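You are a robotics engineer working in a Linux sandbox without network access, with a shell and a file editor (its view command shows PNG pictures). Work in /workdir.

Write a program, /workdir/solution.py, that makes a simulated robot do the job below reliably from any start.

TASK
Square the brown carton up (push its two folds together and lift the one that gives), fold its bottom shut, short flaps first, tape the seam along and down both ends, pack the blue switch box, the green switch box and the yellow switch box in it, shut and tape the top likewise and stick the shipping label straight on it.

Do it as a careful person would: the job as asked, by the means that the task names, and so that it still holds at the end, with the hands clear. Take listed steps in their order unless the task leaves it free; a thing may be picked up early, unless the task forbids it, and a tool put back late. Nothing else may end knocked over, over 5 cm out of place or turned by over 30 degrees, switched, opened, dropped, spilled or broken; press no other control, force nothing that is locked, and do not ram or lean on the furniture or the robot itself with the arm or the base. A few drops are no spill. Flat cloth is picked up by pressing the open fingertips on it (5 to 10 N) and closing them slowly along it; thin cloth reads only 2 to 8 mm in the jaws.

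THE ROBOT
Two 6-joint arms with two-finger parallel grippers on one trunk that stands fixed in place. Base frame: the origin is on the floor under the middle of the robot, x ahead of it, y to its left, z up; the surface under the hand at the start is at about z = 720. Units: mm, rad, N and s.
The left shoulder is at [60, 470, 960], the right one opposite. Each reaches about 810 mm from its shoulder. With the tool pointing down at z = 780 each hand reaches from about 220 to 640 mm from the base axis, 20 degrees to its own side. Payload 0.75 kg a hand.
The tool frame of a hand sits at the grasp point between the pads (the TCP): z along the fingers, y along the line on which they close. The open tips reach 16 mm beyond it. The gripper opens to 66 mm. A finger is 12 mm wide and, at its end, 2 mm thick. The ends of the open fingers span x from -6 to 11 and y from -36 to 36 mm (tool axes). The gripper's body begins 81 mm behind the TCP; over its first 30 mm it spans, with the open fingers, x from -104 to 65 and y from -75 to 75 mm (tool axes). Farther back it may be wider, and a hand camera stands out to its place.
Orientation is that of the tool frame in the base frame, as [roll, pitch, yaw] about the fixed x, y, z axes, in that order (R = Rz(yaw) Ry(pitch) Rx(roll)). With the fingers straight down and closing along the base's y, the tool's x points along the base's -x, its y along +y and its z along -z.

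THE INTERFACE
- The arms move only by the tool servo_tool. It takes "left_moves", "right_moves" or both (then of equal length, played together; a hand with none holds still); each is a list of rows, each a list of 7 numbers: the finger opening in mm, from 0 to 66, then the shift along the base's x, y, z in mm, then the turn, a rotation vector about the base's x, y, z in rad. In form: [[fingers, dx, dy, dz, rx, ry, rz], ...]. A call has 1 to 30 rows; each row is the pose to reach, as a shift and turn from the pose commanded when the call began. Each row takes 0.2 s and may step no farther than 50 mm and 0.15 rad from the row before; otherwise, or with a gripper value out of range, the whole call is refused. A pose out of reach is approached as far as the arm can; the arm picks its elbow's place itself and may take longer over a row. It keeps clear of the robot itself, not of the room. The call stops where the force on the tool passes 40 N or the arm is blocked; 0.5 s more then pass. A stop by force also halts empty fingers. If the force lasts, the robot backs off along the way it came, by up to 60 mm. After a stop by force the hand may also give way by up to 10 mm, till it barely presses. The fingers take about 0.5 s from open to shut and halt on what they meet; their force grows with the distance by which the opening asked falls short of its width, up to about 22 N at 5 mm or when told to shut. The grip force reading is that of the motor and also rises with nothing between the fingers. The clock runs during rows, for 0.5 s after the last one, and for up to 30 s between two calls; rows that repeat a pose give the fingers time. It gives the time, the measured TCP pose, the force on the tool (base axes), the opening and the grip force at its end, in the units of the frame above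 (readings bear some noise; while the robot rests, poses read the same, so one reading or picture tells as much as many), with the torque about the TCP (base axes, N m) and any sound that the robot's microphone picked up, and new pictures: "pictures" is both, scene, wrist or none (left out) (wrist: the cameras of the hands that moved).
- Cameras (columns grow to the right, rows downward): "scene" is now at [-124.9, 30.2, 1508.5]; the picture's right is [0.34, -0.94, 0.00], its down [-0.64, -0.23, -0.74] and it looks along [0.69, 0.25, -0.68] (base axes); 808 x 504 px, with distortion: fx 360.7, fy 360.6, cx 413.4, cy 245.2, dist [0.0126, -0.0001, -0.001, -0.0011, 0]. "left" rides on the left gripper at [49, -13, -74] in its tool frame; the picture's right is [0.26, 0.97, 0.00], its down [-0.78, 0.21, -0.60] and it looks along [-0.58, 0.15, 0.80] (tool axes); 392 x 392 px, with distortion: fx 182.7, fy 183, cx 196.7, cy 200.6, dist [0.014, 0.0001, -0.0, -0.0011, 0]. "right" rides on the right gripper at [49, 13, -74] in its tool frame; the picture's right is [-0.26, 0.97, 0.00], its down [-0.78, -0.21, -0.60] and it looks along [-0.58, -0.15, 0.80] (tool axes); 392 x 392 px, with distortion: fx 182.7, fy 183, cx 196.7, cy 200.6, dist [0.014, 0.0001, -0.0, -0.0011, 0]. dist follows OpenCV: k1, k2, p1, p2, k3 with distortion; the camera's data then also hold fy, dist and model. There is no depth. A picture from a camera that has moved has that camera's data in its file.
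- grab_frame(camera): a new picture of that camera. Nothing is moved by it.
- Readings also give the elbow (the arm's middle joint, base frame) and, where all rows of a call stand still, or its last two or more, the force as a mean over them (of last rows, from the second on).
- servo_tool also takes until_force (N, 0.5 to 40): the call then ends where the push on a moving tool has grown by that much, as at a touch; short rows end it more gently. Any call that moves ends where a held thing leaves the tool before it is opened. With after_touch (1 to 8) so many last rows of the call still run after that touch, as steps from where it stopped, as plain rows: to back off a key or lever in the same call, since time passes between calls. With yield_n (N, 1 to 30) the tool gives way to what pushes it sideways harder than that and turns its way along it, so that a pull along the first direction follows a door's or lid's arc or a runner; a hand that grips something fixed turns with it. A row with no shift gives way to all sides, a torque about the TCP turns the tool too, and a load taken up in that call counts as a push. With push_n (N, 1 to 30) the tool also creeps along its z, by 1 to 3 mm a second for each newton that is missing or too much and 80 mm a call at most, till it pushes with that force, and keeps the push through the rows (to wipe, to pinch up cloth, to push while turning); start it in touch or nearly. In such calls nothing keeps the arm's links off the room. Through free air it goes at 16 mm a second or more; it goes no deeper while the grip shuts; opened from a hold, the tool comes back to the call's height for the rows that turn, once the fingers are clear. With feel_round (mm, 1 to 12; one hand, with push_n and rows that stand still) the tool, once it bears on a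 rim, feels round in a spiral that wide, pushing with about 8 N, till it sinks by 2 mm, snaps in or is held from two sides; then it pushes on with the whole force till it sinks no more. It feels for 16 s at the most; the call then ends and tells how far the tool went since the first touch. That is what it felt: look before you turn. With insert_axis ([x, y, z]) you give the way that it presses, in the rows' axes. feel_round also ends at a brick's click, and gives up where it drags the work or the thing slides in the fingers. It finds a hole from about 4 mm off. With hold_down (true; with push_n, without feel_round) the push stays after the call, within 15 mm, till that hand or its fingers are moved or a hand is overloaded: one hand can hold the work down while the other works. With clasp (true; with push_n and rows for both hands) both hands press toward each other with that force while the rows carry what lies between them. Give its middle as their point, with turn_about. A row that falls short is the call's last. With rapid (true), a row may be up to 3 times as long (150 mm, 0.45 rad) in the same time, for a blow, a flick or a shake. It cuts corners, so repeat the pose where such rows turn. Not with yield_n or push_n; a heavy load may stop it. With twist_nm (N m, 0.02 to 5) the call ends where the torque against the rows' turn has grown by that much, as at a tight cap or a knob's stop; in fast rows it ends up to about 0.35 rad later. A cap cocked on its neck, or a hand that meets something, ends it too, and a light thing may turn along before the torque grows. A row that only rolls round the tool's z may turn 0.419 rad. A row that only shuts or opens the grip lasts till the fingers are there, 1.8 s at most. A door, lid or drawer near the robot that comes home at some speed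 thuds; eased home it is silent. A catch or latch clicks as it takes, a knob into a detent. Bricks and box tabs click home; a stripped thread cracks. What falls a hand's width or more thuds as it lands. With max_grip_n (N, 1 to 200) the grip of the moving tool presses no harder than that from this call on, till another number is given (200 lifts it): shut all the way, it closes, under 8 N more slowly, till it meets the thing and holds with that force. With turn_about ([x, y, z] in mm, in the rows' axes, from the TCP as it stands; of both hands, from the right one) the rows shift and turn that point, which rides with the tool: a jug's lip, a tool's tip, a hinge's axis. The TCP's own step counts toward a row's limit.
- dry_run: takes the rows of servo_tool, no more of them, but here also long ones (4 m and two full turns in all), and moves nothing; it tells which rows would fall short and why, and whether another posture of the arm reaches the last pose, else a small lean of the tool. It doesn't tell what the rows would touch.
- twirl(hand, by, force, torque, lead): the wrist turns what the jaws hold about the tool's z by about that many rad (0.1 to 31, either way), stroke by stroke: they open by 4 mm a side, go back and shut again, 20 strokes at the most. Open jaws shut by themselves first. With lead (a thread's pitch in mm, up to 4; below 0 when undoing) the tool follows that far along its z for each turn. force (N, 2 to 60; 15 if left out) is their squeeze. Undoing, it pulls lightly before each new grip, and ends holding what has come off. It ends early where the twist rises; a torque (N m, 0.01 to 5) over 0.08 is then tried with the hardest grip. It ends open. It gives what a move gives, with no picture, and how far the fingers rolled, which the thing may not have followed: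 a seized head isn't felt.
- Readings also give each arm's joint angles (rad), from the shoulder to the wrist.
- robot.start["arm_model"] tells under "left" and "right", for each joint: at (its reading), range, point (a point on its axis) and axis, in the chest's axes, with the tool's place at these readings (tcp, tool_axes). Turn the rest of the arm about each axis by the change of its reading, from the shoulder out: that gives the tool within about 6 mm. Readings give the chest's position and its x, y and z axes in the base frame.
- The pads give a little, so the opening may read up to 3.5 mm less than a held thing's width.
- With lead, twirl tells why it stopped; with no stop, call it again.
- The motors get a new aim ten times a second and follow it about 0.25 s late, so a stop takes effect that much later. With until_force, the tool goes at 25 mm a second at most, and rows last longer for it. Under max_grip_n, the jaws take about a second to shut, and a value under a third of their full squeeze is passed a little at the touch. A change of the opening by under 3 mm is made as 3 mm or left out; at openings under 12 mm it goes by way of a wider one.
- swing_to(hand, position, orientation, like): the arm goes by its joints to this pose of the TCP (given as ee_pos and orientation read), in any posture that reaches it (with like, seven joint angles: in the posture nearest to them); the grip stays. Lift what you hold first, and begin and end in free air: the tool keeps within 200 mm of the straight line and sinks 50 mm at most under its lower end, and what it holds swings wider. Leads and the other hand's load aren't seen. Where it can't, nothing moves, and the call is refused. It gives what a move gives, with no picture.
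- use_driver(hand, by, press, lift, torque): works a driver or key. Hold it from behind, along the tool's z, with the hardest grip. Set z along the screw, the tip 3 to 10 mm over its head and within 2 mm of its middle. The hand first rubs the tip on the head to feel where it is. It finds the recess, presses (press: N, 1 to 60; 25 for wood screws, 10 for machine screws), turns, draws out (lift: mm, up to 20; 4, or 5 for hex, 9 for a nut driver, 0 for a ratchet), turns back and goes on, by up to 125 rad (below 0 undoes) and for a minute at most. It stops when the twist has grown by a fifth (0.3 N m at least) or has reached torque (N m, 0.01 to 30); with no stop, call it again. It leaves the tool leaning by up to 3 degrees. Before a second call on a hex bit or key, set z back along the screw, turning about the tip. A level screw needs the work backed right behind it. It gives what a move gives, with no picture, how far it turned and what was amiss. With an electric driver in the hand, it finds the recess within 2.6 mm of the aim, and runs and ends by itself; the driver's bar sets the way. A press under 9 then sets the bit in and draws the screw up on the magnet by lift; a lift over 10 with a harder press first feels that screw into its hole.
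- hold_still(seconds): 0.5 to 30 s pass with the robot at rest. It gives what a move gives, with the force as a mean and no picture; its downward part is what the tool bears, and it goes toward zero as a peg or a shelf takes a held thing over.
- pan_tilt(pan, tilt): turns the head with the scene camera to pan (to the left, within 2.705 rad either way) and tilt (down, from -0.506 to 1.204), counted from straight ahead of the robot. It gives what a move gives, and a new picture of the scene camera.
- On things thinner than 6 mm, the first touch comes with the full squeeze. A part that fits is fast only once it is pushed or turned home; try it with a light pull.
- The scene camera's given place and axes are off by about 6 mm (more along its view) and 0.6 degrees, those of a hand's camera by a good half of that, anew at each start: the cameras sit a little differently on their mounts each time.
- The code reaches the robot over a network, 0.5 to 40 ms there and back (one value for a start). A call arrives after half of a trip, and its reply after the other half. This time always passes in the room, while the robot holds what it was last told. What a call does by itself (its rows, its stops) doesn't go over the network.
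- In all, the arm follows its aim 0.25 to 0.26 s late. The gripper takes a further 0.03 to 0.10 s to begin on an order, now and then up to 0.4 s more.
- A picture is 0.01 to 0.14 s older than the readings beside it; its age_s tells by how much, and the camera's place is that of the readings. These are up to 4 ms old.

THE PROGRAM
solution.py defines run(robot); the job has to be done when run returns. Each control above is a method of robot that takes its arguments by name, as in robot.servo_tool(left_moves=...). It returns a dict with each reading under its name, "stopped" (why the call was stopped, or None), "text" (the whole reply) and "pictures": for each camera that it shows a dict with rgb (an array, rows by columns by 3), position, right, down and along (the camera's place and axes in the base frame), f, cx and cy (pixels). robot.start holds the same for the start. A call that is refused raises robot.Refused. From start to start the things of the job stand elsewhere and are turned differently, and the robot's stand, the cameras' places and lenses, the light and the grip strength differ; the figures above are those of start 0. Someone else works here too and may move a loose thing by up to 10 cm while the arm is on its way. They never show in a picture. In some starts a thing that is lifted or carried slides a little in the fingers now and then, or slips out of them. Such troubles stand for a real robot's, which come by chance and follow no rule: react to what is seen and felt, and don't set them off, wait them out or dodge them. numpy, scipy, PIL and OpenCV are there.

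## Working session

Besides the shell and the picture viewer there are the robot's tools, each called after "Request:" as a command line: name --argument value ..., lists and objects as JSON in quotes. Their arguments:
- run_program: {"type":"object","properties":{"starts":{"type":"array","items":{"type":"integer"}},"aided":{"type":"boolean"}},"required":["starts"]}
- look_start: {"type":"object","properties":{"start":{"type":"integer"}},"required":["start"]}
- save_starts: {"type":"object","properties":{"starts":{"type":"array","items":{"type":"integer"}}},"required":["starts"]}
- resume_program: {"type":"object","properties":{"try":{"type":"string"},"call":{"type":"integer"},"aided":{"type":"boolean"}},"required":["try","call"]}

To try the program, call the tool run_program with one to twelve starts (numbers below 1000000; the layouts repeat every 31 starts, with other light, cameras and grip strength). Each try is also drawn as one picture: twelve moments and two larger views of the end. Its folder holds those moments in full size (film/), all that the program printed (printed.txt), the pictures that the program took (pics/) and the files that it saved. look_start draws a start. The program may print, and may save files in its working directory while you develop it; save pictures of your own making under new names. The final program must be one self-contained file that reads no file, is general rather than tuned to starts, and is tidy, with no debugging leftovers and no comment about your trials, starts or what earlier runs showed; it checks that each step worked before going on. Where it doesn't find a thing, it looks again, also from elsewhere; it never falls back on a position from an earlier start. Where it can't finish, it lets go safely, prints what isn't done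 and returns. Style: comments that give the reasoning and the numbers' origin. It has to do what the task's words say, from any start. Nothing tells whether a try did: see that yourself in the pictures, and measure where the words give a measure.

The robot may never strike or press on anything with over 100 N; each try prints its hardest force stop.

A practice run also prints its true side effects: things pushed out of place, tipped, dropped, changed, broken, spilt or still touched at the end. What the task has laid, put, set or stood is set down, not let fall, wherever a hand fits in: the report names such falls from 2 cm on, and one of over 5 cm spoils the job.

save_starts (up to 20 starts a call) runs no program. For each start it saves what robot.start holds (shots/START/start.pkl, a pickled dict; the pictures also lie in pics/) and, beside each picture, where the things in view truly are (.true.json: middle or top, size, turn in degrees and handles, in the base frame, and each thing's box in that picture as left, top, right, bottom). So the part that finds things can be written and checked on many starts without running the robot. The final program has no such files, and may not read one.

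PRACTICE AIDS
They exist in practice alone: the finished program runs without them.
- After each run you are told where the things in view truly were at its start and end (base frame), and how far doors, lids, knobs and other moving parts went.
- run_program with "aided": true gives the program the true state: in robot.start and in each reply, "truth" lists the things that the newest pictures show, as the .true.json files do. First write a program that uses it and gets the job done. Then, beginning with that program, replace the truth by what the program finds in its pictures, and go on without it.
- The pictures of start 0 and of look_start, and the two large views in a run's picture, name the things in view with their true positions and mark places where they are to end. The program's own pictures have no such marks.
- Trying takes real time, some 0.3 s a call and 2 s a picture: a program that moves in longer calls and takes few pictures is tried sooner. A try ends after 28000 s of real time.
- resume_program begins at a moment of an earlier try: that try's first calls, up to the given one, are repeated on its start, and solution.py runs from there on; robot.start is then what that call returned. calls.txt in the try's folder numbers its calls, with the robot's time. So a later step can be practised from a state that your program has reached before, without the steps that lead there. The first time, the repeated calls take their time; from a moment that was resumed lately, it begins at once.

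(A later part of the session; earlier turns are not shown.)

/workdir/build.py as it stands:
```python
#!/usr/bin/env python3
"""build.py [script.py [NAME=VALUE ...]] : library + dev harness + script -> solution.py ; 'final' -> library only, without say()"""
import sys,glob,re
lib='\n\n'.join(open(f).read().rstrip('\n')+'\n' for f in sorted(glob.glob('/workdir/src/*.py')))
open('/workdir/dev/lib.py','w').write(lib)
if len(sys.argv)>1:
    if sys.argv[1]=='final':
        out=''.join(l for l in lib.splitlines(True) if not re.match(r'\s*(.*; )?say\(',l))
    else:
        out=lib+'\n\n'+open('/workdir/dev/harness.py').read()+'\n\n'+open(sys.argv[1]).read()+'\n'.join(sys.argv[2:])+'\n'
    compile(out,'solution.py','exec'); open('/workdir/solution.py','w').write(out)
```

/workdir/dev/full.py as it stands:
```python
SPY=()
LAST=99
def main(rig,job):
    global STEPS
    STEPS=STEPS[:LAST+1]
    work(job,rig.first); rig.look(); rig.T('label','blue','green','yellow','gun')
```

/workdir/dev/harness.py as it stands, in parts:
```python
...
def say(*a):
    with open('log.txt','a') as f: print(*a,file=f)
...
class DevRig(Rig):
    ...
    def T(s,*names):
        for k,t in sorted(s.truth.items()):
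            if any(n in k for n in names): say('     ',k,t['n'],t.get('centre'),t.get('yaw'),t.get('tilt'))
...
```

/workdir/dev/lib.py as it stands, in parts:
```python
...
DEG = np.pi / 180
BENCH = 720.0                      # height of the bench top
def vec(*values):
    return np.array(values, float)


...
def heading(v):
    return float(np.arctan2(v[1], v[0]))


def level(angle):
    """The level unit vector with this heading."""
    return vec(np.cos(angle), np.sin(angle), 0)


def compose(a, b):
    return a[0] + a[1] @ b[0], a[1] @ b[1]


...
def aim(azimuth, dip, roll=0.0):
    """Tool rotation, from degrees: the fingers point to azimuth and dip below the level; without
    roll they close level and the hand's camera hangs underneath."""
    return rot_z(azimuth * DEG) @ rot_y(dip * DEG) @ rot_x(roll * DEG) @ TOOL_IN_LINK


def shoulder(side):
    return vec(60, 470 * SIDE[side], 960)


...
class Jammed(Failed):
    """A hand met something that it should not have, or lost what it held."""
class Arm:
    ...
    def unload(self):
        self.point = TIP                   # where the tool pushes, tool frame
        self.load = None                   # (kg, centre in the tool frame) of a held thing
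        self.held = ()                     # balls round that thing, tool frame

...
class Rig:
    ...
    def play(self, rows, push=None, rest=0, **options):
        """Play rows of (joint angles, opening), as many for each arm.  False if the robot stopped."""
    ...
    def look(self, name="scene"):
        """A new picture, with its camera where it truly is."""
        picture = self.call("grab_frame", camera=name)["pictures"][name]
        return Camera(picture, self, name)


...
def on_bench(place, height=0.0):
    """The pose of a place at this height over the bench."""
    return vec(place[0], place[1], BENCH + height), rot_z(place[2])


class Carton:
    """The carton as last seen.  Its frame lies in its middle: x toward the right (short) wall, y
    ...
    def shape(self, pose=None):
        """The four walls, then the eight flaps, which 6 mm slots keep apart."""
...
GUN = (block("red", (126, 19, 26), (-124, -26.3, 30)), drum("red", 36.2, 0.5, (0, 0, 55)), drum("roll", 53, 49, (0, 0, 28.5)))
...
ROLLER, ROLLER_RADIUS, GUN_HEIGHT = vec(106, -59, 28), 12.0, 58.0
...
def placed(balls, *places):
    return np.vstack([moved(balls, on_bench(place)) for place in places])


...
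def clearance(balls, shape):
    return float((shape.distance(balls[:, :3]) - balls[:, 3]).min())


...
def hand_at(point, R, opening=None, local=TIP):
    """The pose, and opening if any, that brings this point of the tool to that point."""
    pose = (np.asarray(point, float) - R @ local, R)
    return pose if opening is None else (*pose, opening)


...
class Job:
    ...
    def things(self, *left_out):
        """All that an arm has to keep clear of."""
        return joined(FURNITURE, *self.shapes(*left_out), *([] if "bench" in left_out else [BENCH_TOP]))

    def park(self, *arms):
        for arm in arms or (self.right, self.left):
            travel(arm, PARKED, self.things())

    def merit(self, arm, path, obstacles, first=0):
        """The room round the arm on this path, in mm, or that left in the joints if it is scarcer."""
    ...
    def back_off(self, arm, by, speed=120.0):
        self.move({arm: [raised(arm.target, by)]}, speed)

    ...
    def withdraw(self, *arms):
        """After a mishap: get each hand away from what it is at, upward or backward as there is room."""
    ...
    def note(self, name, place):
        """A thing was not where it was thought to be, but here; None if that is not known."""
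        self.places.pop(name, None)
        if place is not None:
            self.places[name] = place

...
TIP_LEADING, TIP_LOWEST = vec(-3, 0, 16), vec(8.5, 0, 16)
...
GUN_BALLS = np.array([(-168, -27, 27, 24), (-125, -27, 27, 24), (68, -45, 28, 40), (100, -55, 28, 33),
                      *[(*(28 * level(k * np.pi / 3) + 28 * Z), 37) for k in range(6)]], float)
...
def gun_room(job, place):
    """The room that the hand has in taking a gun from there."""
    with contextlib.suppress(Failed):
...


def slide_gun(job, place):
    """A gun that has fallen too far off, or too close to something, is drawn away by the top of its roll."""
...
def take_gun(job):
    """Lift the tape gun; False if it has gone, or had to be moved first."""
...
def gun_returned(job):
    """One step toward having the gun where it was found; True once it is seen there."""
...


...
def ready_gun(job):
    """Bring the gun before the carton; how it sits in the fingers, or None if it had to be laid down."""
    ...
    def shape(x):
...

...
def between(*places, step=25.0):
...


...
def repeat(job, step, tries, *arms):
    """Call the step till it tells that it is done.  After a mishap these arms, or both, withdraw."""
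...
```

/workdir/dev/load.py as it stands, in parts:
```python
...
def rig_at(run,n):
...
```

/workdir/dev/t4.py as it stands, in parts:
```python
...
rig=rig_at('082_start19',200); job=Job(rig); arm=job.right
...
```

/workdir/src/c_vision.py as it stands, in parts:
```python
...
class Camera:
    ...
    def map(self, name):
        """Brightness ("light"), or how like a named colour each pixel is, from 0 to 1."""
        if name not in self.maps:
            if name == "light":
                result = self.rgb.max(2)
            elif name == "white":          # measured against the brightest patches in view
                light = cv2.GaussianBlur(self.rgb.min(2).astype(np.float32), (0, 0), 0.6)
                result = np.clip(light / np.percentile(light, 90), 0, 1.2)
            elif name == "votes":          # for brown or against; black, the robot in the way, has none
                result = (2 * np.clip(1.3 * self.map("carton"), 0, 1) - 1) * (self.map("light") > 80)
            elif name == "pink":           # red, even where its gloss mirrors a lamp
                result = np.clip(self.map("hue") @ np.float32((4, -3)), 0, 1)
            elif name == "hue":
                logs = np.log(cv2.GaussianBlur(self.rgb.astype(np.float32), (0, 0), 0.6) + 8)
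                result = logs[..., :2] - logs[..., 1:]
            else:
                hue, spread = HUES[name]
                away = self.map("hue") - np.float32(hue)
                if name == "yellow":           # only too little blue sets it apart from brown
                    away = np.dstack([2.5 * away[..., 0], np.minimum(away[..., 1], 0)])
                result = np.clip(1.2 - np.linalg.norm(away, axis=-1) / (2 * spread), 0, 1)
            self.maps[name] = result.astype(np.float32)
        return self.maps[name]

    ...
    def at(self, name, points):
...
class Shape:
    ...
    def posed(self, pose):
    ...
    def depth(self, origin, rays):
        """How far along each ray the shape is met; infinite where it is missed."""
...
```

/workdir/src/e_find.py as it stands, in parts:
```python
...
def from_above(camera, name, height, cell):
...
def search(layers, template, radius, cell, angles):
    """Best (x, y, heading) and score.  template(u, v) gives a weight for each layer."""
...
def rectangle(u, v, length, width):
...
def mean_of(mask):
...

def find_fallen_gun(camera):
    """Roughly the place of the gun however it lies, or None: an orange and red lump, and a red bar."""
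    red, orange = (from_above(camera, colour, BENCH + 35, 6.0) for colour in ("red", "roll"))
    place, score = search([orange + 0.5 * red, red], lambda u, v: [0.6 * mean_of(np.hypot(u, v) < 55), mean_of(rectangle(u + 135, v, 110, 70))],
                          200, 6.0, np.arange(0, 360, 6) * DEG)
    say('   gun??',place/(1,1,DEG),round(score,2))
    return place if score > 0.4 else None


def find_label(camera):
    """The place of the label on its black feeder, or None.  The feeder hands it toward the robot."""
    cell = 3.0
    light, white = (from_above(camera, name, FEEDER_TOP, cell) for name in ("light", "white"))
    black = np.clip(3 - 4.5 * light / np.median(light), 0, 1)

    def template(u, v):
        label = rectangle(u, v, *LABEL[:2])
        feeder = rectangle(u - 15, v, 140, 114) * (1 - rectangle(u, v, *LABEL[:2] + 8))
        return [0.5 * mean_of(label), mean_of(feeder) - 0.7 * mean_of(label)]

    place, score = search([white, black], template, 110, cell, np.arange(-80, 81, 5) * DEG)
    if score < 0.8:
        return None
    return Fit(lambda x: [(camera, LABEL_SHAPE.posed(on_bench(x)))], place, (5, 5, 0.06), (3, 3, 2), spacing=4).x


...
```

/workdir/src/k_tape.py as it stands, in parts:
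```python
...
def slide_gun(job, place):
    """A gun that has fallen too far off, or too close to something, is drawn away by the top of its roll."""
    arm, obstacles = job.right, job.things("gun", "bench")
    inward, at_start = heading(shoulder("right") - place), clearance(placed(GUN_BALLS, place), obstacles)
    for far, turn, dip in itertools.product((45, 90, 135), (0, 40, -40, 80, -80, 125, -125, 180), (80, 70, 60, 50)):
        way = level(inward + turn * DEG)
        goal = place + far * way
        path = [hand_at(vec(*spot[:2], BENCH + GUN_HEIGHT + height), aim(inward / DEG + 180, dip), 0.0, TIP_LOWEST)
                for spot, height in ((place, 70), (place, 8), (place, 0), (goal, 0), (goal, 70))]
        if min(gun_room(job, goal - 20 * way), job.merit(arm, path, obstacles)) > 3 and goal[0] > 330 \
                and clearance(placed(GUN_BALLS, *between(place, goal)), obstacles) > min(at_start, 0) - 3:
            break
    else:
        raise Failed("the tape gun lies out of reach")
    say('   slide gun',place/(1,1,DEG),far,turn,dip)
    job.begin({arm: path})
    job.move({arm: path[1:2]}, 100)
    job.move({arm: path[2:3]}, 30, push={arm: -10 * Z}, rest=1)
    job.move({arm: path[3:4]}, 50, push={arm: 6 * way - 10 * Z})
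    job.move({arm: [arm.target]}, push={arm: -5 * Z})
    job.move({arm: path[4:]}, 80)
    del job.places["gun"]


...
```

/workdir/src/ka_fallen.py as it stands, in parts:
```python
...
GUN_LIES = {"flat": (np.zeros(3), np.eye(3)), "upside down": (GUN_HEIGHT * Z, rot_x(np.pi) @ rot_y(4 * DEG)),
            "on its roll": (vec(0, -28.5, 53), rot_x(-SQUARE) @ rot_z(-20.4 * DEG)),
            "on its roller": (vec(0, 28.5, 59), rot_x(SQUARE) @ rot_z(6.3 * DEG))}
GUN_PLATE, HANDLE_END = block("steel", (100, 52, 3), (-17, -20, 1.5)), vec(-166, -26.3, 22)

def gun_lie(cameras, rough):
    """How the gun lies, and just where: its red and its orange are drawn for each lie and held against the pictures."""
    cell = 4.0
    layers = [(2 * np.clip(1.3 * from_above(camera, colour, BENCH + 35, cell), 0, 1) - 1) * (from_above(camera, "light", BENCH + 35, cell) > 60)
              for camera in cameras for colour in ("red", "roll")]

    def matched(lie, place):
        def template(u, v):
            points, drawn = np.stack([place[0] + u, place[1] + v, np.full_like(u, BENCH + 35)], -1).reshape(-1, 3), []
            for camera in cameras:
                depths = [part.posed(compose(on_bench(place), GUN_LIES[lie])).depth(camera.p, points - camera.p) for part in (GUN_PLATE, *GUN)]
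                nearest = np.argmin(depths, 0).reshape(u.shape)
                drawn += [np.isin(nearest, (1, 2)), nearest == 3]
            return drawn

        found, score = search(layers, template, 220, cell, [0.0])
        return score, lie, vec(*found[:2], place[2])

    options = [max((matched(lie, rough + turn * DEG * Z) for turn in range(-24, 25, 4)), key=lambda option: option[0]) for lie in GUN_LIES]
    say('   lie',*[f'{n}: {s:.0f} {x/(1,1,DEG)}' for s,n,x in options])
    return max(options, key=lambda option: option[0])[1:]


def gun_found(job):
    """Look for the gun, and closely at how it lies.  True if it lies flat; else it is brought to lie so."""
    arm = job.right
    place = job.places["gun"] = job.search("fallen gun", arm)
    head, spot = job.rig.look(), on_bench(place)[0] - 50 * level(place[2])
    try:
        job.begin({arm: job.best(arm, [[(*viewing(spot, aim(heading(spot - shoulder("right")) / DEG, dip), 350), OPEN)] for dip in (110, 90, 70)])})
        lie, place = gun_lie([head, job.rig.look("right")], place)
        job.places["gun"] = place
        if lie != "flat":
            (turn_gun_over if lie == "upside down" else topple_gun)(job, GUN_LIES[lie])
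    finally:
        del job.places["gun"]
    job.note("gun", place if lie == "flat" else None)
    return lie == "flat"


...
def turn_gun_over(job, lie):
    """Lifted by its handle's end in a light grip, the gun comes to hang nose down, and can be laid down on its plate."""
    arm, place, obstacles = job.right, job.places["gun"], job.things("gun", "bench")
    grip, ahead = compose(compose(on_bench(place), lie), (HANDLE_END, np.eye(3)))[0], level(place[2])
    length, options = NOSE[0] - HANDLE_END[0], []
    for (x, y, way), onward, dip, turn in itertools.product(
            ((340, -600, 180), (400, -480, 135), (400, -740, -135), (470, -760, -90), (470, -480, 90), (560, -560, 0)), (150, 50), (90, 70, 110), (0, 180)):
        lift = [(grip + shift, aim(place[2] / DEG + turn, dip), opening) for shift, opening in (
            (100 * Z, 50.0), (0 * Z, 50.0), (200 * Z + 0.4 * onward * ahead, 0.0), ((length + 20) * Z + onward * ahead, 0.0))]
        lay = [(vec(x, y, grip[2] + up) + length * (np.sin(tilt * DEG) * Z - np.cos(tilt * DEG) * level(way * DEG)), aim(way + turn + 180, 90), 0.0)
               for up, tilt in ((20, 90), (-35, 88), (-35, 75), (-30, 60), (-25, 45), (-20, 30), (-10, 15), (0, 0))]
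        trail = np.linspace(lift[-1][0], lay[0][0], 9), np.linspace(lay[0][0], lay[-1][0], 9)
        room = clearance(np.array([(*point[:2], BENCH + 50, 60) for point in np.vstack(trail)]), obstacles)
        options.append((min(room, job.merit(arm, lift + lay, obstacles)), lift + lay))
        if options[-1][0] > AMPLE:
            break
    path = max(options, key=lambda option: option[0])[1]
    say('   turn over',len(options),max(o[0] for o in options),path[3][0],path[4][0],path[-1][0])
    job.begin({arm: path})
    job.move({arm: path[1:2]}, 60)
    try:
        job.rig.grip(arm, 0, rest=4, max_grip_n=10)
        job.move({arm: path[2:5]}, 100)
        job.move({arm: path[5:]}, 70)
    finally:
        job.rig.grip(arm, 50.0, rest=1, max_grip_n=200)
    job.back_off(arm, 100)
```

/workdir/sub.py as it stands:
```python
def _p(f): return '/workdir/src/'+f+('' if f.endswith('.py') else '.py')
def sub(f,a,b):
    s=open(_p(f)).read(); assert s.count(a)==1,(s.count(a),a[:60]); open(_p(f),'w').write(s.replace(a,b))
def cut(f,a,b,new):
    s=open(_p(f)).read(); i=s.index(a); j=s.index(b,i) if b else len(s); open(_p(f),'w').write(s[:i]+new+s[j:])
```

View /workdir/v/b.png

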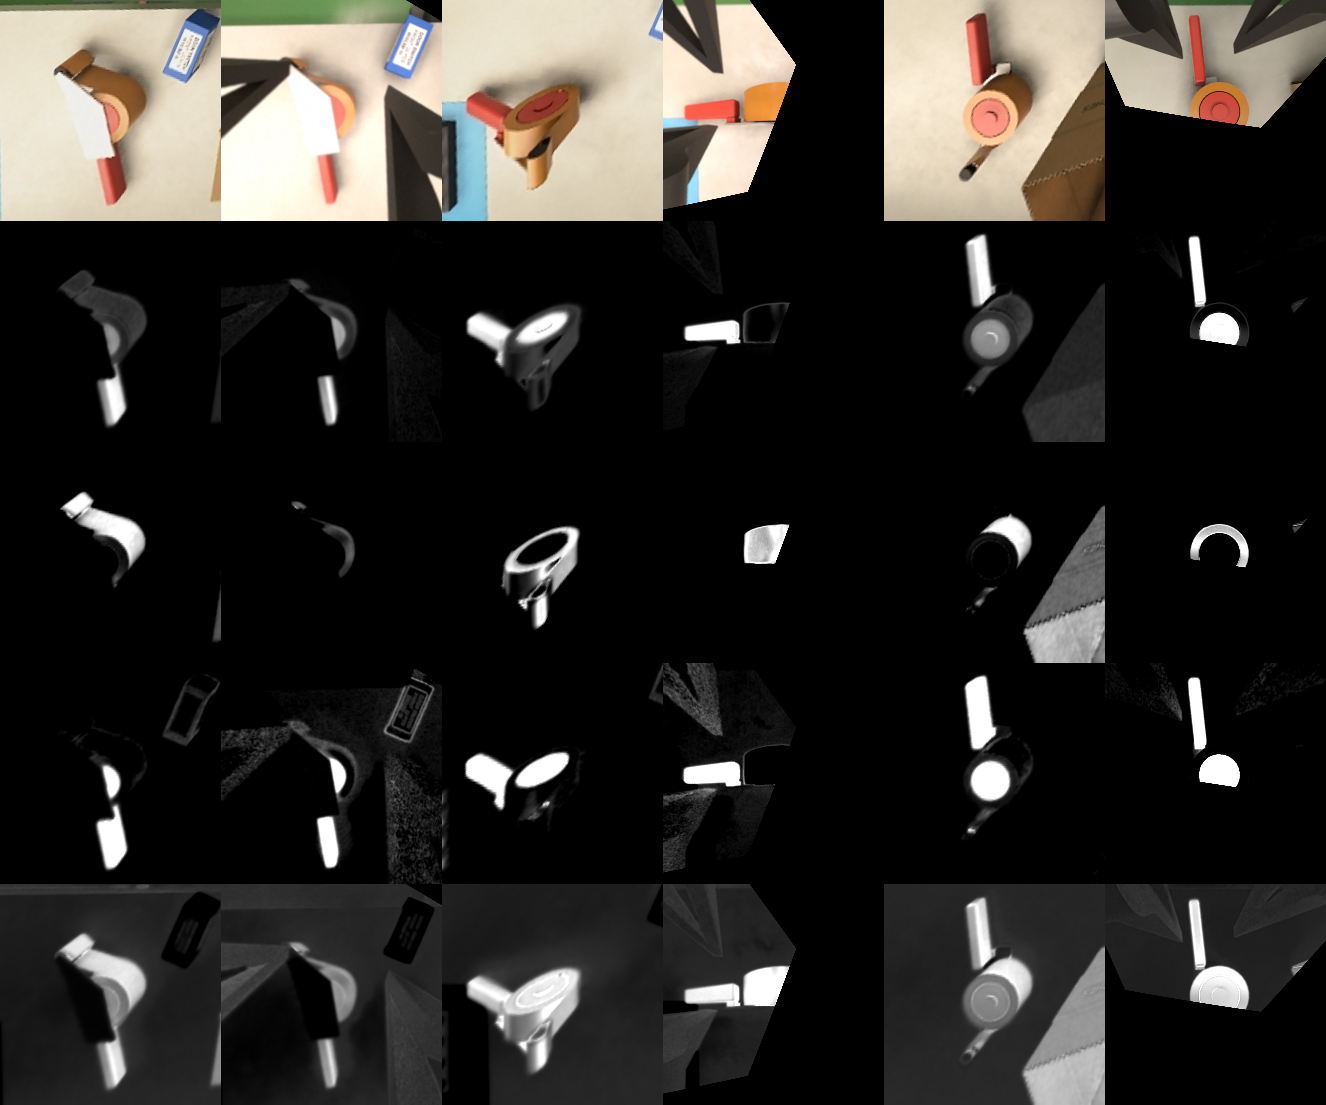

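```bash
cd /workdir; cat > e1.py <<'EOF'
from sub import *
sub('c_vision.py','''            elif name == "hue":''','''            elif name == "warm":           # red, orange or brown, not the bench's beige
                result = np.clip(self.map("hue").sum(-1) * 4 - 1.3, 0, 1)
            elif name == "hue":''')
cut('e_find.py','def find_fallen_gun(camera):','def find_label(camera):','''def find_fallen_gun(camera):
    """Roughly the place of the gun however it lies, or None: a lump of red and orange, and a red bar."""
    def template(u, v):
        radius = np.hypot(u, v)
        return [0.5 * mean_of(radius < 55) - 0.5 * mean_of((radius > 85) & (radius < 110)), mean_of(rectangle(u + 135, v, 110, 70))]

    place, score = search([from_above(camera, colour, BENCH + 35, 6.0) for colour in ("warm", "pink")],
                          template, 200, 6.0, np.arange(0, 360, 6) * DEG)
    say('   gun??',place/(1,1,DEG),round(score,2))
    return place if score > 0.4 else None


''')
cut('ka_fallen.py','def gun_lie(','def gun_found','''def gun_lie(cameras, rough):
    """How the gun lies, and just where: each lie is drawn as the cameras would see it, and slid over their pictures."""
    steps = np.arange(-260, 261, 4.0)
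    ground = np.stack(np.meshgrid(rough[0] + steps, rough[1] + steps, BENCH + 35, indexing="ij"), -1)[:, :, 0]
    middle = ground[10:-10, 10:-10]

    def matched(lie, angle):
        pose, total = compose(on_bench(vec(*rough[:2], angle)), GUN_LIES[lie]), 0
        for camera in cameras:
            nearest = np.argmin([part.posed(pose).depth(camera.p, middle.reshape(-1, 3) - camera.p) for part in (GUN_PLATE, *GUN)], 0)
            for colour, parts in (("pink", (1, 2)), ("warm", (1, 2, 3))):
                votes = (2 * camera.at(colour, ground) - 1) * (camera.at("light", ground) > 60)
                total += cv2.matchTemplate(votes, np.float32(np.isin(nearest, parts).reshape(middle.shape[:2])), cv2.TM_CCORR)
        i, j = np.unravel_index(np.argmax(total), total.shape)
        return total[i, j], lie, vec(rough[0] + 4 * (i - 10), rough[1] + 4 * (j - 10), angle)

    options = [matched(lie, rough[2] + turn * DEG) for lie in GUN_LIES for turn in range(-24, 25, 4)]
    say('   lie',*[f'{n}: {s:.0f} {x/(1,1,DEG)}' for s,n,x in (max((o for o in options if o[1]==l),key=lambda o:o[0]) for l in GUN_LIES)])
    return max(options, key=lambda option: option[0])[1:]


''')
EOF
python3 e1.py; rm e1.py; python3 build.py; cd dev; python3 u2.py
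```

```text
096 171 174 ['scene'] ['right']
   gun?? [ 432. -584.  180.] 0.94
   gun?? [ 444. -590.  180.] 0.69
   lie flat: 167 [ 440. -592.  168.] upside down: 1295 [ 444. -596.  188.] on its roll: 458 [ 448. -568.  168.] on its roller: 207 [ 432. -568.  164.]
3.991523027420044
094_start104 341 344 ['scene'] ['right']
   gun?? [ 522. -680.   90.] 0.98
   gun?? [ 504. -674.  102.] 0.83
   lie flat: 1123 [ 522. -688.   78.] upside down: 776 [ 558. -692.   86.] on its roll: 2281 [ 522. -684.   90.] on its roller: 1633 [ 514. -688.   94.]
3.8739657402038574
095_start105 171 170 ['scene'] ['right']
   gun?? [ 480. -500.    0.] 1.07
   gun?? [ 468. -482.   18.] 0.81
   lie flat: 2740 [ 472. -488.    0.] upside down: 1023 [ 472. -492.   24.] on its roll: 1791 [ 468. -488.   12.] on its roller: 1431 [ 472. -492.   12.]
3.9880242347717285
095_start106 99 136 ['scene'] ['right']
   gun?? [ 492. -524.   18.] 1.17
   gun?? [ 486. -518.   24.] 0.74
   lie flat: 2718 [ 492. -528.    6.] upside down: 1009 [ 492. -528.   30.] on its roll: 1705 [ 488. -524.   18.] on its roller: 1284 [ 492. -528.   18.]
4.520986795425415
095_start110 112 149 ['scene'] ['right']
   gun?? [ 438. -518.   18.] 1.1
   gun?? [ 432. -518.   24.] 0.77
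   lie flat: 2592 [ 438. -526.    6.] upside down: 902 [ 438. -526.   30.] on its roll: 1455 [ 438. -530.   14.] on its roller: 1156 [ 442. -534.   14.]
4.29372763633728
   gun?? [ 612. -488.  108.] 0.88
   gun?? [ 618. -536.  132.] 0.97
   gun?? [ 642. -482.  108.] 0.88
   gun?? [ 624. -518.  132.] 0.93
   gun?? [ 624. -488.  108.] 0.88
   gun?? [ 618. -518.  132.] 0.93
   gun?? [ 648. -482.  108.] 0.96
   gun?? [ 624. -524.  132.] 1.04
```

```bash
cd /workdir; cat > dev/drop.py <<'EOF'
SEED=0
N=8
def back(rig,job):
    try: repeat(job, lambda _: gun_returned(job), 10)
    except Failed as e: say('GAVE UP',e); return False
    job.park(job.right); rig.look(); rig.T('tape gun'); return True
def main(rig,job):
    rng=np.random.default_rng(SEED); arm=job.right
    if job.gun_home is not None and not back(rig,job): return
    for k in range(N):
        if not arm.load: repeat(job, lambda _: take_gun(job), 6, arm)
        at=int(rng.integers(2,36)); play=DevRig.play; left=[at]
        def dropping(s,rows,*a,**kw):
            if arm in rows and arm.load:
                rows[arm]=[(q,o if i<left[0] else 30.0) for i,(q,o) in enumerate(rows[arm])]
                if left[0]<len(rows[arm]):
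                    rows={b:r[:left[0]+2] for b,r in rows.items()}; play(s,rows,*a,**kw); arm.unload(); raise Jammed('drop')
                left[0]-=len(rows[arm])
            return play(s,rows,*a,**kw)
        DevRig.play=dropping
        try:
            ready_gun(job); left[0]=0; job.back_off(arm,30,20)
        except Failed as e: say('DROP',k,at,e,arm.pose[0],arm.pose[1][:,2])
        DevRig.play=play
        job.withdraw(arm); job.park(arm); rig.look(); rig.T('tape gun')
        if not back(rig,job): return
EOF
python3 build.py dev/drop.py SEED=1 N=8
```

```text
(no output)
```

Request:
resume_program --try "096_start104" --call 167 --aided true

```text
start 104: the program ran to its end; ended at 537 s after 129 calls; force stops 0; side effects: none; picture: runs/097_start104/film.png
truly, at the start (base frame, mm): brown carton middle [483.0, -174.0, 722.0], turned -119.0 degrees; blue switch box middle [439.0, 13.0, 743.0], turned 10.0 degrees; brown carton inside top [444.0, -153.0, 803.0], turned -119.0 degrees; green switch box middle [345.0, 145.0, 743.0], turned -8.0 degrees; yellow switch box middle [458.0, 154.0, 743.0], turned -88.0 degrees; shipping label middle [582.0, 130.0, 795.0], turned -108.0 degrees; brown carton left bottom flap middle [421.0, -105.0, 728.0], turned to 0.0 degrees (shut 90.0, open 0.0); brown carton front bottom flap middle [403.0, -130.0, 722.0], turned to 0.0 degrees (shut 90.0, open 0.0); brown carton left wall middle [498.0, -148.0, 728.0], turned to 2.0 degrees (shut 90.0, open 0.0); brown carton back bottom flap middle [326.0, -270.0, 731.0], turned to 0.0 degrees (shut 90.0, open 0.0); brown carton back wall middle [406.0, -314.0, 731.0], turned to 178.0 degrees (shut 90.0, open 0.0); label feeder middle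 [607.0, 122.0, 757.0], turned -108.0 degrees; brown carton left top flap middle [574.0, -190.0, 728.0], turned to 0.0 degrees (shut 90.0, open 0.0); brown carton front top flap middle [563.0, -219.0, 722.0], turned to 0.0 degrees (shut 90.0, open 0.0); brown carton back top flap middle [485.0, -358.0, 731.0], turned to 0.1 degrees (shut 90.0, open 0.0)
truly, at the end (base frame, mm): brown carton middle [343.0, -204.0, 851.0], turned -83.0 degrees; blue switch box middle [312.0, -436.0, 743.0], turned -18.0 degrees; green switch box middle [345.0, 145.0, 743.0], turned -8.0 degrees; yellow switch box middle [458.0, 154.0, 743.0], turned -88.0 degrees; shipping label middle [582.0, 130.0, 795.0], turned -108.0 degrees; red tape gun middle [490.0, -826.0, 747.0], turned 174.0 degrees; blue door switch middle [577.0, -959.0, 738.0], turned -90.0 degrees; blue door switch middle [621.0, -959.0, 738.0], turned -90.0 degrees; switch carrier middle [643.0, -950.0, 728.0], turned -90.0 degrees; blue door switch middle [665.0, -959.0, 738.0], turned -90.0 degrees; blue door switch middle [709.0, -959.0, 738.0], turned -90.0 degrees
truly, parts that move: brown carton left bottom flap turns from 90 (shut) to 0 (open) degrees: 0 at the start, 0 to 90 on the way, 87.1 at the end; brown carton front bottom flap turns from 90 (shut) to 0 (open) degrees: 0 at the start, 0 to 90.3 on the way, 51 at the end; brown carton left wall turns from 90 (shut) to 0 (open) degrees: 2 at the start, 2 to 91.6 on the way, 91.6 at the end; brown carton back bottom flap turns from 90 (shut) to 0 (open) degrees: 0 at the start, 0 to 90.3 on the way, 43.6 at the end; brown carton back wall turns from 90 (shut) to 0 (open) degrees: 178 at the start, 89.9 to 178 on the way, 89.9 at the end; brown carton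 left top flap turns from 90 (shut) to 0 (open) degrees: 0 at the start, 0 to 0 on the way, 0 at the end; brown carton front top flap turns from 90 (shut) to 0 (open) degrees: 0 at the start, 0 to 2.1 on the way, 1.1 at the end; brown carton back top flap turns from 90 (shut) to 0 (open) degrees: 0.1 at the start, -0 to 0.1 on the way, -0 at the end
```

```bash
cd /workdir; cat > gl.sh <<'EOF'
#!/bin/bash
grep -E "DROP|GAVE|TROUBLE|red tape gun|  lie|turn over|slide gun|gun home|line [0-9]|Error|Failed|heard|stopped|blocked|gun\?\?|topple" /workdir/runs/$1*/log.txt | sed 's/  */ /g' | cut -c1-${W:-170}
EOF
chmod +x gl.sh; ./gl.sh 097
```

```text
 gun?? [ 432. -584. 180.] 0.94
 lie flat: 149 [ 440. -592. 168.] upside down: 1272 [ 444. -596. 188.] on its roll: 420 [ 448. -576. 172.] on its roller: 187 [ 432. -568. 164.]
 turn over 1 12.18872672591818 [ 461.6 -620.1 1040.5] [ 340. -600. 1040.5] [ 616. -600. 744.5]
 gun?? [ 432. -572. 180.] 1.01
 lie flat: 2720 [ 440. -572. 164.] upside down: 1209 [ 444. -572. 184.] on its roll: 1254 [ 436. -552. 168.] on its roller: 1522 [ 432. -564. 172.]
 gun home [-0.1 1.7] 0.1087335229045335
 red tape gun 207 [589.0, -492.0, 749.0] 14.0 0
DROP 0 18 drop [ 490.4 -619.5 932.4] [ 0. -0. -1.]
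 red tape gun 224 [490.0, -826.0, 747.0] 174.0 176
 gun?? [ 456. -782. 162.] 0.94
 lie flat: 303 [ 464. -798. 154.] upside down: 1327 [ 468. -806. 174.] on its roll: 395 [ 468. -774. 154.] on its roller: 191 [ 464. -774. 150.]
 turn over 72 -inf [ 479.2 -833.6 1040.5] [ 340. -600. 1040.5] [ 616. -600. 744.5]
 TROUBLE the right hand cannot reach its work
 gun?? [ 456. -782. 162.] 0.94
 lie flat: 237 [ 464. -798. 154.] upside down: 1312 [ 472. -806. 174.] on its roll: 374 [ 468. -774. 154.] on its roller: 168 [ 464. -774. 150.]
 turn over 72 -inf [ 483.2 -833.6 1040.5] [ 340. -600. 1040.5] [ 616. -600. 744.5]
 TROUBLE the right hand cannot reach its work
 gun?? [ 456. -782. 162.] 0.94
 lie flat: 241 [ 464. -798. 154.] upside down: 1312 [ 472. -806. 174.] on its roll: 378 [ 468. -774. 154.] on its roller: 172 [ 468. -782. 154.]
 turn over 72 -inf [ 483.2 -833.6 1040.5] [ 340. -600. 1040.5] [ 616. -600. 744.5]
 TROUBLE the right hand cannot reach its work
 gun?? [ 456. -782. 162.] 0.94
 lie flat: 311 [ 464. -798. 154.] upside down: 1327 [ 468. -806. 174.] on its roll: 391 [ 468. -774. 154.] on its roller: 187 [ 464. -774. 150.]
 turn over 72 -inf [ 479.2 -833.6 1040.5] [ 340. -600. 1040.5] [ 616. -600. 744.5]
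 TROUBLE the right hand cannot reach its work
 gun?? [ 456. -782. 162.] 0.94
 lie flat: 241 [ 464. -798. 154.] upside down: 1312 [ 472. -806. 174.] on its roll: 374 [ 472. -774. 154.] on its roller: 167 [ 464. -774. 150.]
 turn over 72 -inf [ 483.2 -833.6 1040.5] [ 340. -600. 1040.5] [ 616. -600. 744.5]
 TROUBLE the right hand cannot reach its work
 gun?? [ 456. -782. 162.] 0.94
 lie flat: 255 [ 464. -798. 154.] upside down: 1319 [ 468. -806. 174.] on its roll: 379 [ 468. -774. 154.] on its roller: 181 [ 468. -782. 154.]
 turn over 72 -inf [ 479.2 -833.6 1040.5] [ 340. -600. 1040.5] [ 616. -600. 744.5]
 TROUBLE the right hand cannot reach its work
 gun?? [ 456. -782. 162.] 0.94
 lie flat: 304 [ 464. -798. 154.] upside down: 1325 [ 468. -806. 174.] on its roll: 395 [ 468. -774. 154.] on its roller: 193 [ 468. -782. 154.]
 turn over 72 -inf [ 479.2 -833.6 1040.5] [ 340. -600. 1040.5] [ 616. -600. 744.5]
 TROUBLE the right hand cannot reach its work
 gun?? [ 456. -782. 162.] 0.94
 lie flat: 235 [ 464. -798. 154.] upside down: 1313 [ 472. -806. 174.] on its roll: 373 [ 472. -778. 154.] on its roller: 174 [ 468. -782. 154.]
 turn over 72 -inf [ 483.2 -833.6 1040.5] [ 340. -600. 1040.5] [ 616. -600. 744.5]
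 TROUBLE the right hand cannot reach its work
 gun?? [ 456. -782. 162.] 0.94
 lie flat: 254 [ 464. -798. 154.] upside down: 1320 [ 472. -806. 174.] on its roll: 379 [ 472. -774. 154.] on its roller: 169 [ 468. -782. 154.]
 turn over 72 -inf [ 483.2 -833.6 1040.5] [ 340. -600. 1040.5] [ 616. -600. 744.5]
 TROUBLE the right hand cannot reach its work
 gun?? [ 456. -782. 162.] 0.94
 lie flat: 301 [ 464. -798. 154.] upside down: 1325 [ 468. -806. 174.] on its roll: 391 [ 468. -774. 154.] on its roller: 191 [ 464. -774. 150.]
 turn over 72 -inf [ 479.2 -833.6 1040.5] [ 340. -600. 1040.5] [ 616. -600. 744.5]
 TROUBLE the right hand cannot reach its work
GAVE UP the right hand cannot reach its work
```

```bash
cd /workdir; cat > e1.py <<'EOF'
from sub import *
sub('ka_fallen.py','(150, 50), (90, 70, 110), (0, 180)):','(150, 50), (90, 70, 50, 110), (0, 180)):')
sub('ka_fallen.py','''    path = max(options, key=lambda option: option[0])[1]
''','''    room, path = max(options, key=lambda option: option[0])
    if room < -10:
        return slide_gun(job, place)
''')
sub('ka_fallen.py','''        del job.places["gun"]
    job.note("gun", place if lie == "flat" else None)
''','''        job.note("gun", None)
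    job.note("gun", place if lie == "flat" else None)
''')
EOF
python3 e1.py; rm e1.py; python3 build.py dev/drop.py SEED=2 N=8
```

```text
(no output)
```

Request:
resume_program --try "097_start104" --call 224 --aided true

```text
start 104: the program ran to its end; ended at 1075 s after 402 calls; force stops 0; side effects: none; picture: runs/098_start104/film.png
truly, at the start (base frame, mm): brown carton middle [483.0, -174.0, 722.0], turned -119.0 degrees; blue switch box middle [439.0, 13.0, 743.0], turned 10.0 degrees; brown carton inside top [444.0, -153.0, 803.0], turned -119.0 degrees; green switch box middle [345.0, 145.0, 743.0], turned -8.0 degrees; yellow switch box middle [458.0, 154.0, 743.0], turned -88.0 degrees; shipping label middle [582.0, 130.0, 795.0], turned -108.0 degrees; brown carton left bottom flap middle [421.0, -105.0, 728.0], turned to 0.0 degrees (shut 90.0, open 0.0); brown carton front bottom flap middle [403.0, -130.0, 722.0], turned to 0.0 degrees (shut 90.0, open 0.0); brown carton left wall middle [498.0, -148.0, 728.0], turned to 2.0 degrees (shut 90.0, open 0.0); brown carton back bottom flap middle [326.0, -270.0, 731.0], turned to 0.0 degrees (shut 90.0, open 0.0); brown carton back wall middle [406.0, -314.0, 731.0], turned to 178.0 degrees (shut 90.0, open 0.0); label feeder middle [607.0, 122.0, 757.0], turned -108.0 degrees; brown carton left top flap middle [574.0, -190.0, 728.0], turned to 0.0 degrees (shut 90.0, open 0.0); brown carton front top flap middle [563.0, -219.0, 722.0], turned to 0.0 degrees (shut 90.0, open 0.0); brown carton back top flap middle [485.0, -358.0, 731.0], turned to 0.1 degrees (shut 90.0, open 0.0)
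truly, at the end (base frame, mm): brown carton middle [343.0, -204.0, 851.0], turned -83.0 degrees; blue switch box middle [309.0, -400.0, 743.0], turned 12.0 degrees; green switch box middle [345.0, 145.0, 743.0], turned -8.0 degrees; yellow switch box middle [458.0, 154.0, 743.0], turned -88.0 degrees; shipping label middle [582.0, 130.0, 795.0], turned -108.0 degrees; red tape gun middle [655.0, -696.0, 749.0], turned 89.0 degrees; brown carton right bottom flap middle [433.0, -263.0, 900.0], turned to 87.3 degrees (shut 90.0, open 0.0)
truly, parts that move: brown carton left bottom flap turns from 90 (shut) to 0 (open) degrees: 0 at the start, 0 to 90 on the way, 87.1 at the end; brown carton front bottom flap turns from 90 (shut) to 0 (open) degrees: 0 at the start, 0 to 90.3 on the way, 51 at the end; brown carton left wall turns from 90 (shut) to 0 (open) degrees: 2 at the start, 2 to 91.6 on the way, 90.1 at the end; brown carton back bottom flap turns from 90 (shut) to 0 (open) degrees: 0 at the start, 0 to 90.3 on the way, 43.6 at the end; brown carton back wall turns from 90 (shut) to 0 (open) degrees: 178 at the start, 89.9 to 178 on the way, 89.9 at the end; brown carton left top flap turns from 90 (shut) to 0 (open) degrees: 0 at the start, 0 to 0 on the way, 0 at the end; brown carton front top flap turns from 90 (shut) to 0 (open) degrees: 0 at the start, 0 to 2 on the way, 1.1 at the end; brown carton back top flap turns from 90 (shut) to 0 (open) degrees: 0.1 at the start, -0 to 0.1 on the way, -0 at the end
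```

```bash
cd /workdir; ./gl.sh 098
```

```text
 gun?? [ 456. -782. 162.] 0.94
 lie flat: 322 [ 464. -798. 154.] upside down: 1339 [ 468. -806. 174.] on its roll: 400 [ 468. -774. 154.] on its roller: 203 [ 468. -782. 154.]
 turn over 96 3.662121730052945 [ 479.2 -833.6 1040.5] [ 340. -600. 1040.5] [ 616. -600. 744.5]
 gun?? [ 438. -518. 162.] 0.86
 lie flat: 2548 [ 442. -522. 150.] upside down: 1061 [ 446. -526. 170.] on its roll: 1189 [ 442. -502. 154.] on its roller: 1285 [ 434. -514. 158.]
 gun home [2.4 2.1] 0.13217668235487384
 red tape gun 263 [591.0, -492.0, 749.0] 14.0 0
DROP 0 30 drop [ 492.2 -623.2 895.2] [ 0.7 -0.3 -0.6]
 red tape gun 283 [582.0, -675.0, 769.0] 164.0 90
 gun?? [ 540. -656. 168.] 0.65
 lie flat: 9 [ 572. -692. 168.] upside down: 591 [ 560. -696. 188.] on its roll: 1406 [ 556. -664. 168.] on its roller: 829 [ 552. -660. 164.]
#291 und.topple_gun R 560 -642 915 e -0 1 0 a0 F 0 0 -2 w0 | 
 gun?? [ 540. -488. 138.] 0.89
 lie flat: 1629 [ 580. -528. 138.] upside down: 660 [ 580. -528. 158.] on its roll: 1208 [ 580. -524. 146.] on its roller: 1175 [ 572. -528. 150.]
 slide gun [ 580. -528. 138.] 90 0 80
 gun?? [ 486. -482. 138.] 0.86
 lie flat: 1590 [ 526. -522. 138.] upside down: 620 [ 526. -522. 158.] on its roll: 1220 [ 526. -518. 146.] on its roller: 1204 [ 526. -522. 146.]
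 gun home [2.8 2.8] 0.1771001139620962
 red tape gun 328 [591.0, -491.0, 749.0] 14.0 0
DROP 1 10 drop [ 527.3 -581. 945.2] [ 0. -0. -1.]
 red tape gun 347 [314.0, -685.0, 747.0] 97.0 176
 gun?? [ 324. -632. 90.] 0.6
 lie flat: -676 [ 328. -640. 78.] upside down: 653 [ 332. -648. 98.] on its roll: -586 [ 284. -656. 106.] on its roller: -144 [ 332. -632. 86.]
 turn over 1 12.18872672591818 [ 307.9 -665.6 1040.5] [ 340. -600. 1040.5] [ 616. -600. 744.5]
 gun?? [ 438. -542. 168.] 0.91
 lie flat: 2656 [ 442. -546. 156.] upside down: 1144 [ 446. -550. 176.] on its roll: 1244 [ 442. -526. 160.] on its roller: 1420 [ 434. -538. 164.]
 gun home [3.5 2.8] 0.10114704062652252
 red tape gun 385 [592.0, -491.0, 749.0] 14.0 0
DROP 2 5 drop [ 547.1 -551.9 953.3] [ 0. 0. -1.]
 red tape gun 404 [523.0, -609.0, 749.0] 60.0 0
 gun?? [ 540. -554. 72.] 1.2
 lie flat: 3028 [ 544. -566. 60.] upside down: 1275 [ 544. -570. 84.] on its roll: 1871 [ 540. -566. 72.] on its roller: 1342 [ 528. -566. 80.]
 gun home [3.7 2.1] 0.731835992424212
 red tape gun 426 [593.0, -492.0, 749.0] 14.0 0
DROP 3 12 drop [ 519.3 -591.8 942.6] [ 0. -0. -1.]
 red tape gun 445 [554.0, -648.0, 749.0] 109.0 0
 gun?? [ 540. -608. 120.] 0.96
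 lie flat: 2688 [ 544. -608. 108.] upside down: 1115 [ 544. -612. 132.] on its roll: 1482 [ 544. -604. 120.] on its roller: 1223 [ 536. -612. 124.]
 gun home [2.1 2.7] 0.43572040075945245
 red tape gun 468 [591.0, -491.0, 749.0] 14.0 0
DROP 4 16 drop [ 501.3 -610.1 936.7] [ 0. -0. -1.]
 red tape gun 487 [542.0, -702.0, 769.0] 140.0 90
 gun?? [ 534. -686. 150.] 0.52
 lie flat: 35 [ 542. -678. 126.] upside down: 464 [ 522. -694. 158.] on its roll: 1440 [ 522. -670. 142.] on its roller: 1331 [ 518. -666. 138.]
#495 und.topple_gun R 536 -652 916 e -0 1 1 a0 F -0 0 -2 w0 | 
 gun?? [ 594. -590. 132.] 0.95
 lie flat: 3050 [ 598. -594. 116.] upside down: 1404 [ 602. -594. 136.] on its roll: 1709 [ 594. -590. 128.] on its roller: 1426 [ 574. -594. 136.]
 slide gun [ 598. -594. 116.] 90 0 80
 gun?? [ 522. -566. 132.] 0.92
 lie flat: 2694 [ 526. -566. 116.] upside down: 1074 [ 530. -570. 136.] on its roll: 1419 [ 534. -562. 124.] on its roller: 1230 [ 526. -566. 128.]
 gun home [2.9 2.1] 0.05088400627702184
 red tape gun 531 [591.0, -492.0, 749.0] 14.0 0
DROP 5 29 drop [ 493.5 -623.4 899.7] [ 0.7 -0.2 -0.7]
 red tape gun 551 [529.0, -572.0, 749.0] 166.0 0
 gun?? [ 498. -566. 180.] 0.99
 lie flat: 2678 [ 502. -566. 168.] upside down: 1206 [ 506. -566. 184.] on its roll: 1244 [ 494. -542. 168.] on its roller: 1502 [ 490. -554. 172.]
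 gun home [1.9 2.7] 0.3819603554628534
 red tape gun 573 [590.0, -491.0, 749.0] 14.0 0
DROP 6 17 drop [ 496.4 -616.3 934.4] [ 0. -0. -1.]
 red tape gun 590 [655.0, -696.0, 749.0] 89.0 0
 gun?? [ 654. -644. 102.] 1.14
 lie flat: 3340 [ 658. -652. 90.] upside down: 1475 [ 658. -656. 114.] on its roll: 2011 [ 642. -644. 106.] on its roller: 1580 [ 622. -652. 118.]
 TROUBLE the tape gun lies out of reach
 gun home [ 28.3 -182.9] 75.18545472230218
 TROUBLE the tape gun lies out of reach
 gun home [ 28.3 -182.9] 75.18545472230218
 TROUBLE the tape gun lies out of reach
 gun home [ 28.3 -182.9] 75.18545472230218
 TROUBLE the tape gun lies out of reach
 gun home [ 28.3 -182.9] 75.18545472230218
 TROUBLE the tape gun lies out of reach
 gun home [ 28.3 -182.9] 75.18545472230218
 TROUBLE the tape gun lies out of reach
 gun home [ 28.3 -182.9] 75.18545472230218
 TROUBLE the tape gun lies out of reach
 gun home [ 28.3 -182.9] 75.18545472230218
 TROUBLE the tape gun lies out of reach
 gun home [ 28.3 -182.9] 75.18545472230218
 TROUBLE the tape gun lies out of reach
 gun home [ 28.3 -182.9] 75.18545472230218
 TROUBLE the tape gun lies out of reach
GAVE UP the tape gun lies out of reach
```

```bash
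cd /workdir/dev; cat > u4.py <<'EOF'
from load import *
import lib
rig=rig_at('098',600); job=Job(rig)
for k,v in rig.mem['job'].items():
    if isinstance(v,tuple) and v and isinstance(v[0],str) and v[0]=='Carton':
        c=Carton('lying',(0,0,0)); c.__dict__.update(v[1]); v=c
    setattr(job,k,v)
place=vec(658,-652,90*DEG); arm=job.right; obstacles=job.things('gun','bench')
inward, at_start = heading(shoulder("right") - place), clearance(placed(GUN_BALLS, place), obstacles)
print(at_start,job.places)
for far,turn in itertools.product((45,90,135,180),(0,40,-40)):
    way=level(inward+turn*DEG); goal=place+far*way
    ms=[job.merit(arm,[hand_at(vec(*spot[:2], BENCH + GUN_HEIGHT + height), aim(inward / DEG + 180, dip), 0.0, TIP_LOWEST) for spot, height in ((place, 70), (place, 8), (place, 0), (goal, 0), (goal, 70))],obstacles) for dip in (80,70,60,50,40)]
    print(far,turn,round(gun_room(job,goal-20*way),1),np.array(ms),clearance(placed(GUN_BALLS, *between(place, goal)), obstacles))
EOF
python3 u4.py
```

```text
-31.0 {'green': array([347.8, 148.9,   3. ]), 'yellow': array([458.8, 158.8,   1.6]), 'label': array([582.5, 137.1,  -0.3]), 'blue': array([ 319.9, -439.5,    2.7]), 'gun': array([ 658. , -652. ,    1.6])}
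45 0 -inf [ 5.4 21.9 20.1  5.   1.7] -37.55113635511066
45 40 -inf [ 5.4 21.9 21.7  6.8  2.6] -31.0
45 -40 -inf [ 5.4 21.9 21.7  6.8  2.6] -49.85456923008155
90 0 -inf [ 5.4 21.9 14.4  0.5  3.2] -37.55113635511066
90 40 -inf [ 5.4 21.9 17.9  5.1  3.2] -31.0
90 -40 -inf [ 5.4 21.9 17.9  5.1  3.2] -49.85456923008155
135 0 17.0 [ 5.4 21.9  9.3  4.7  3.2] -37.55113635511066
135 40 -inf [ 5.4 21.9 15.2  7.   3.2] -31.0
135 -40 -inf [ 5.4 21.9 15.2  7.   3.2] -49.85456923008155
180 0 29.8 [ 5.4 19.   4.7  1.2  3.2] -37.55113635511066
180 40 12.0 [ 5.4 21.9 13.8 10.3  3.2] -31.0
180 -40 20.3 [ 5.4 21.9 13.8 10.3  3.2] -49.85456923008155
```

```bash
cd /workdir; cat > e1.py <<'EOF'
from sub import *
sub('k_tape.py','itertools.product((45, 90, 135), (0, 40','itertools.product((45, 90, 135, 180), (0, 40')
sub('k_tape.py','min(at_start, 0) - 3:','min(at_start, 0) - 8:')
EOF
python3 e1.py; rm e1.py; python3 build.py dev/full.py
```

```text
(no output)
```

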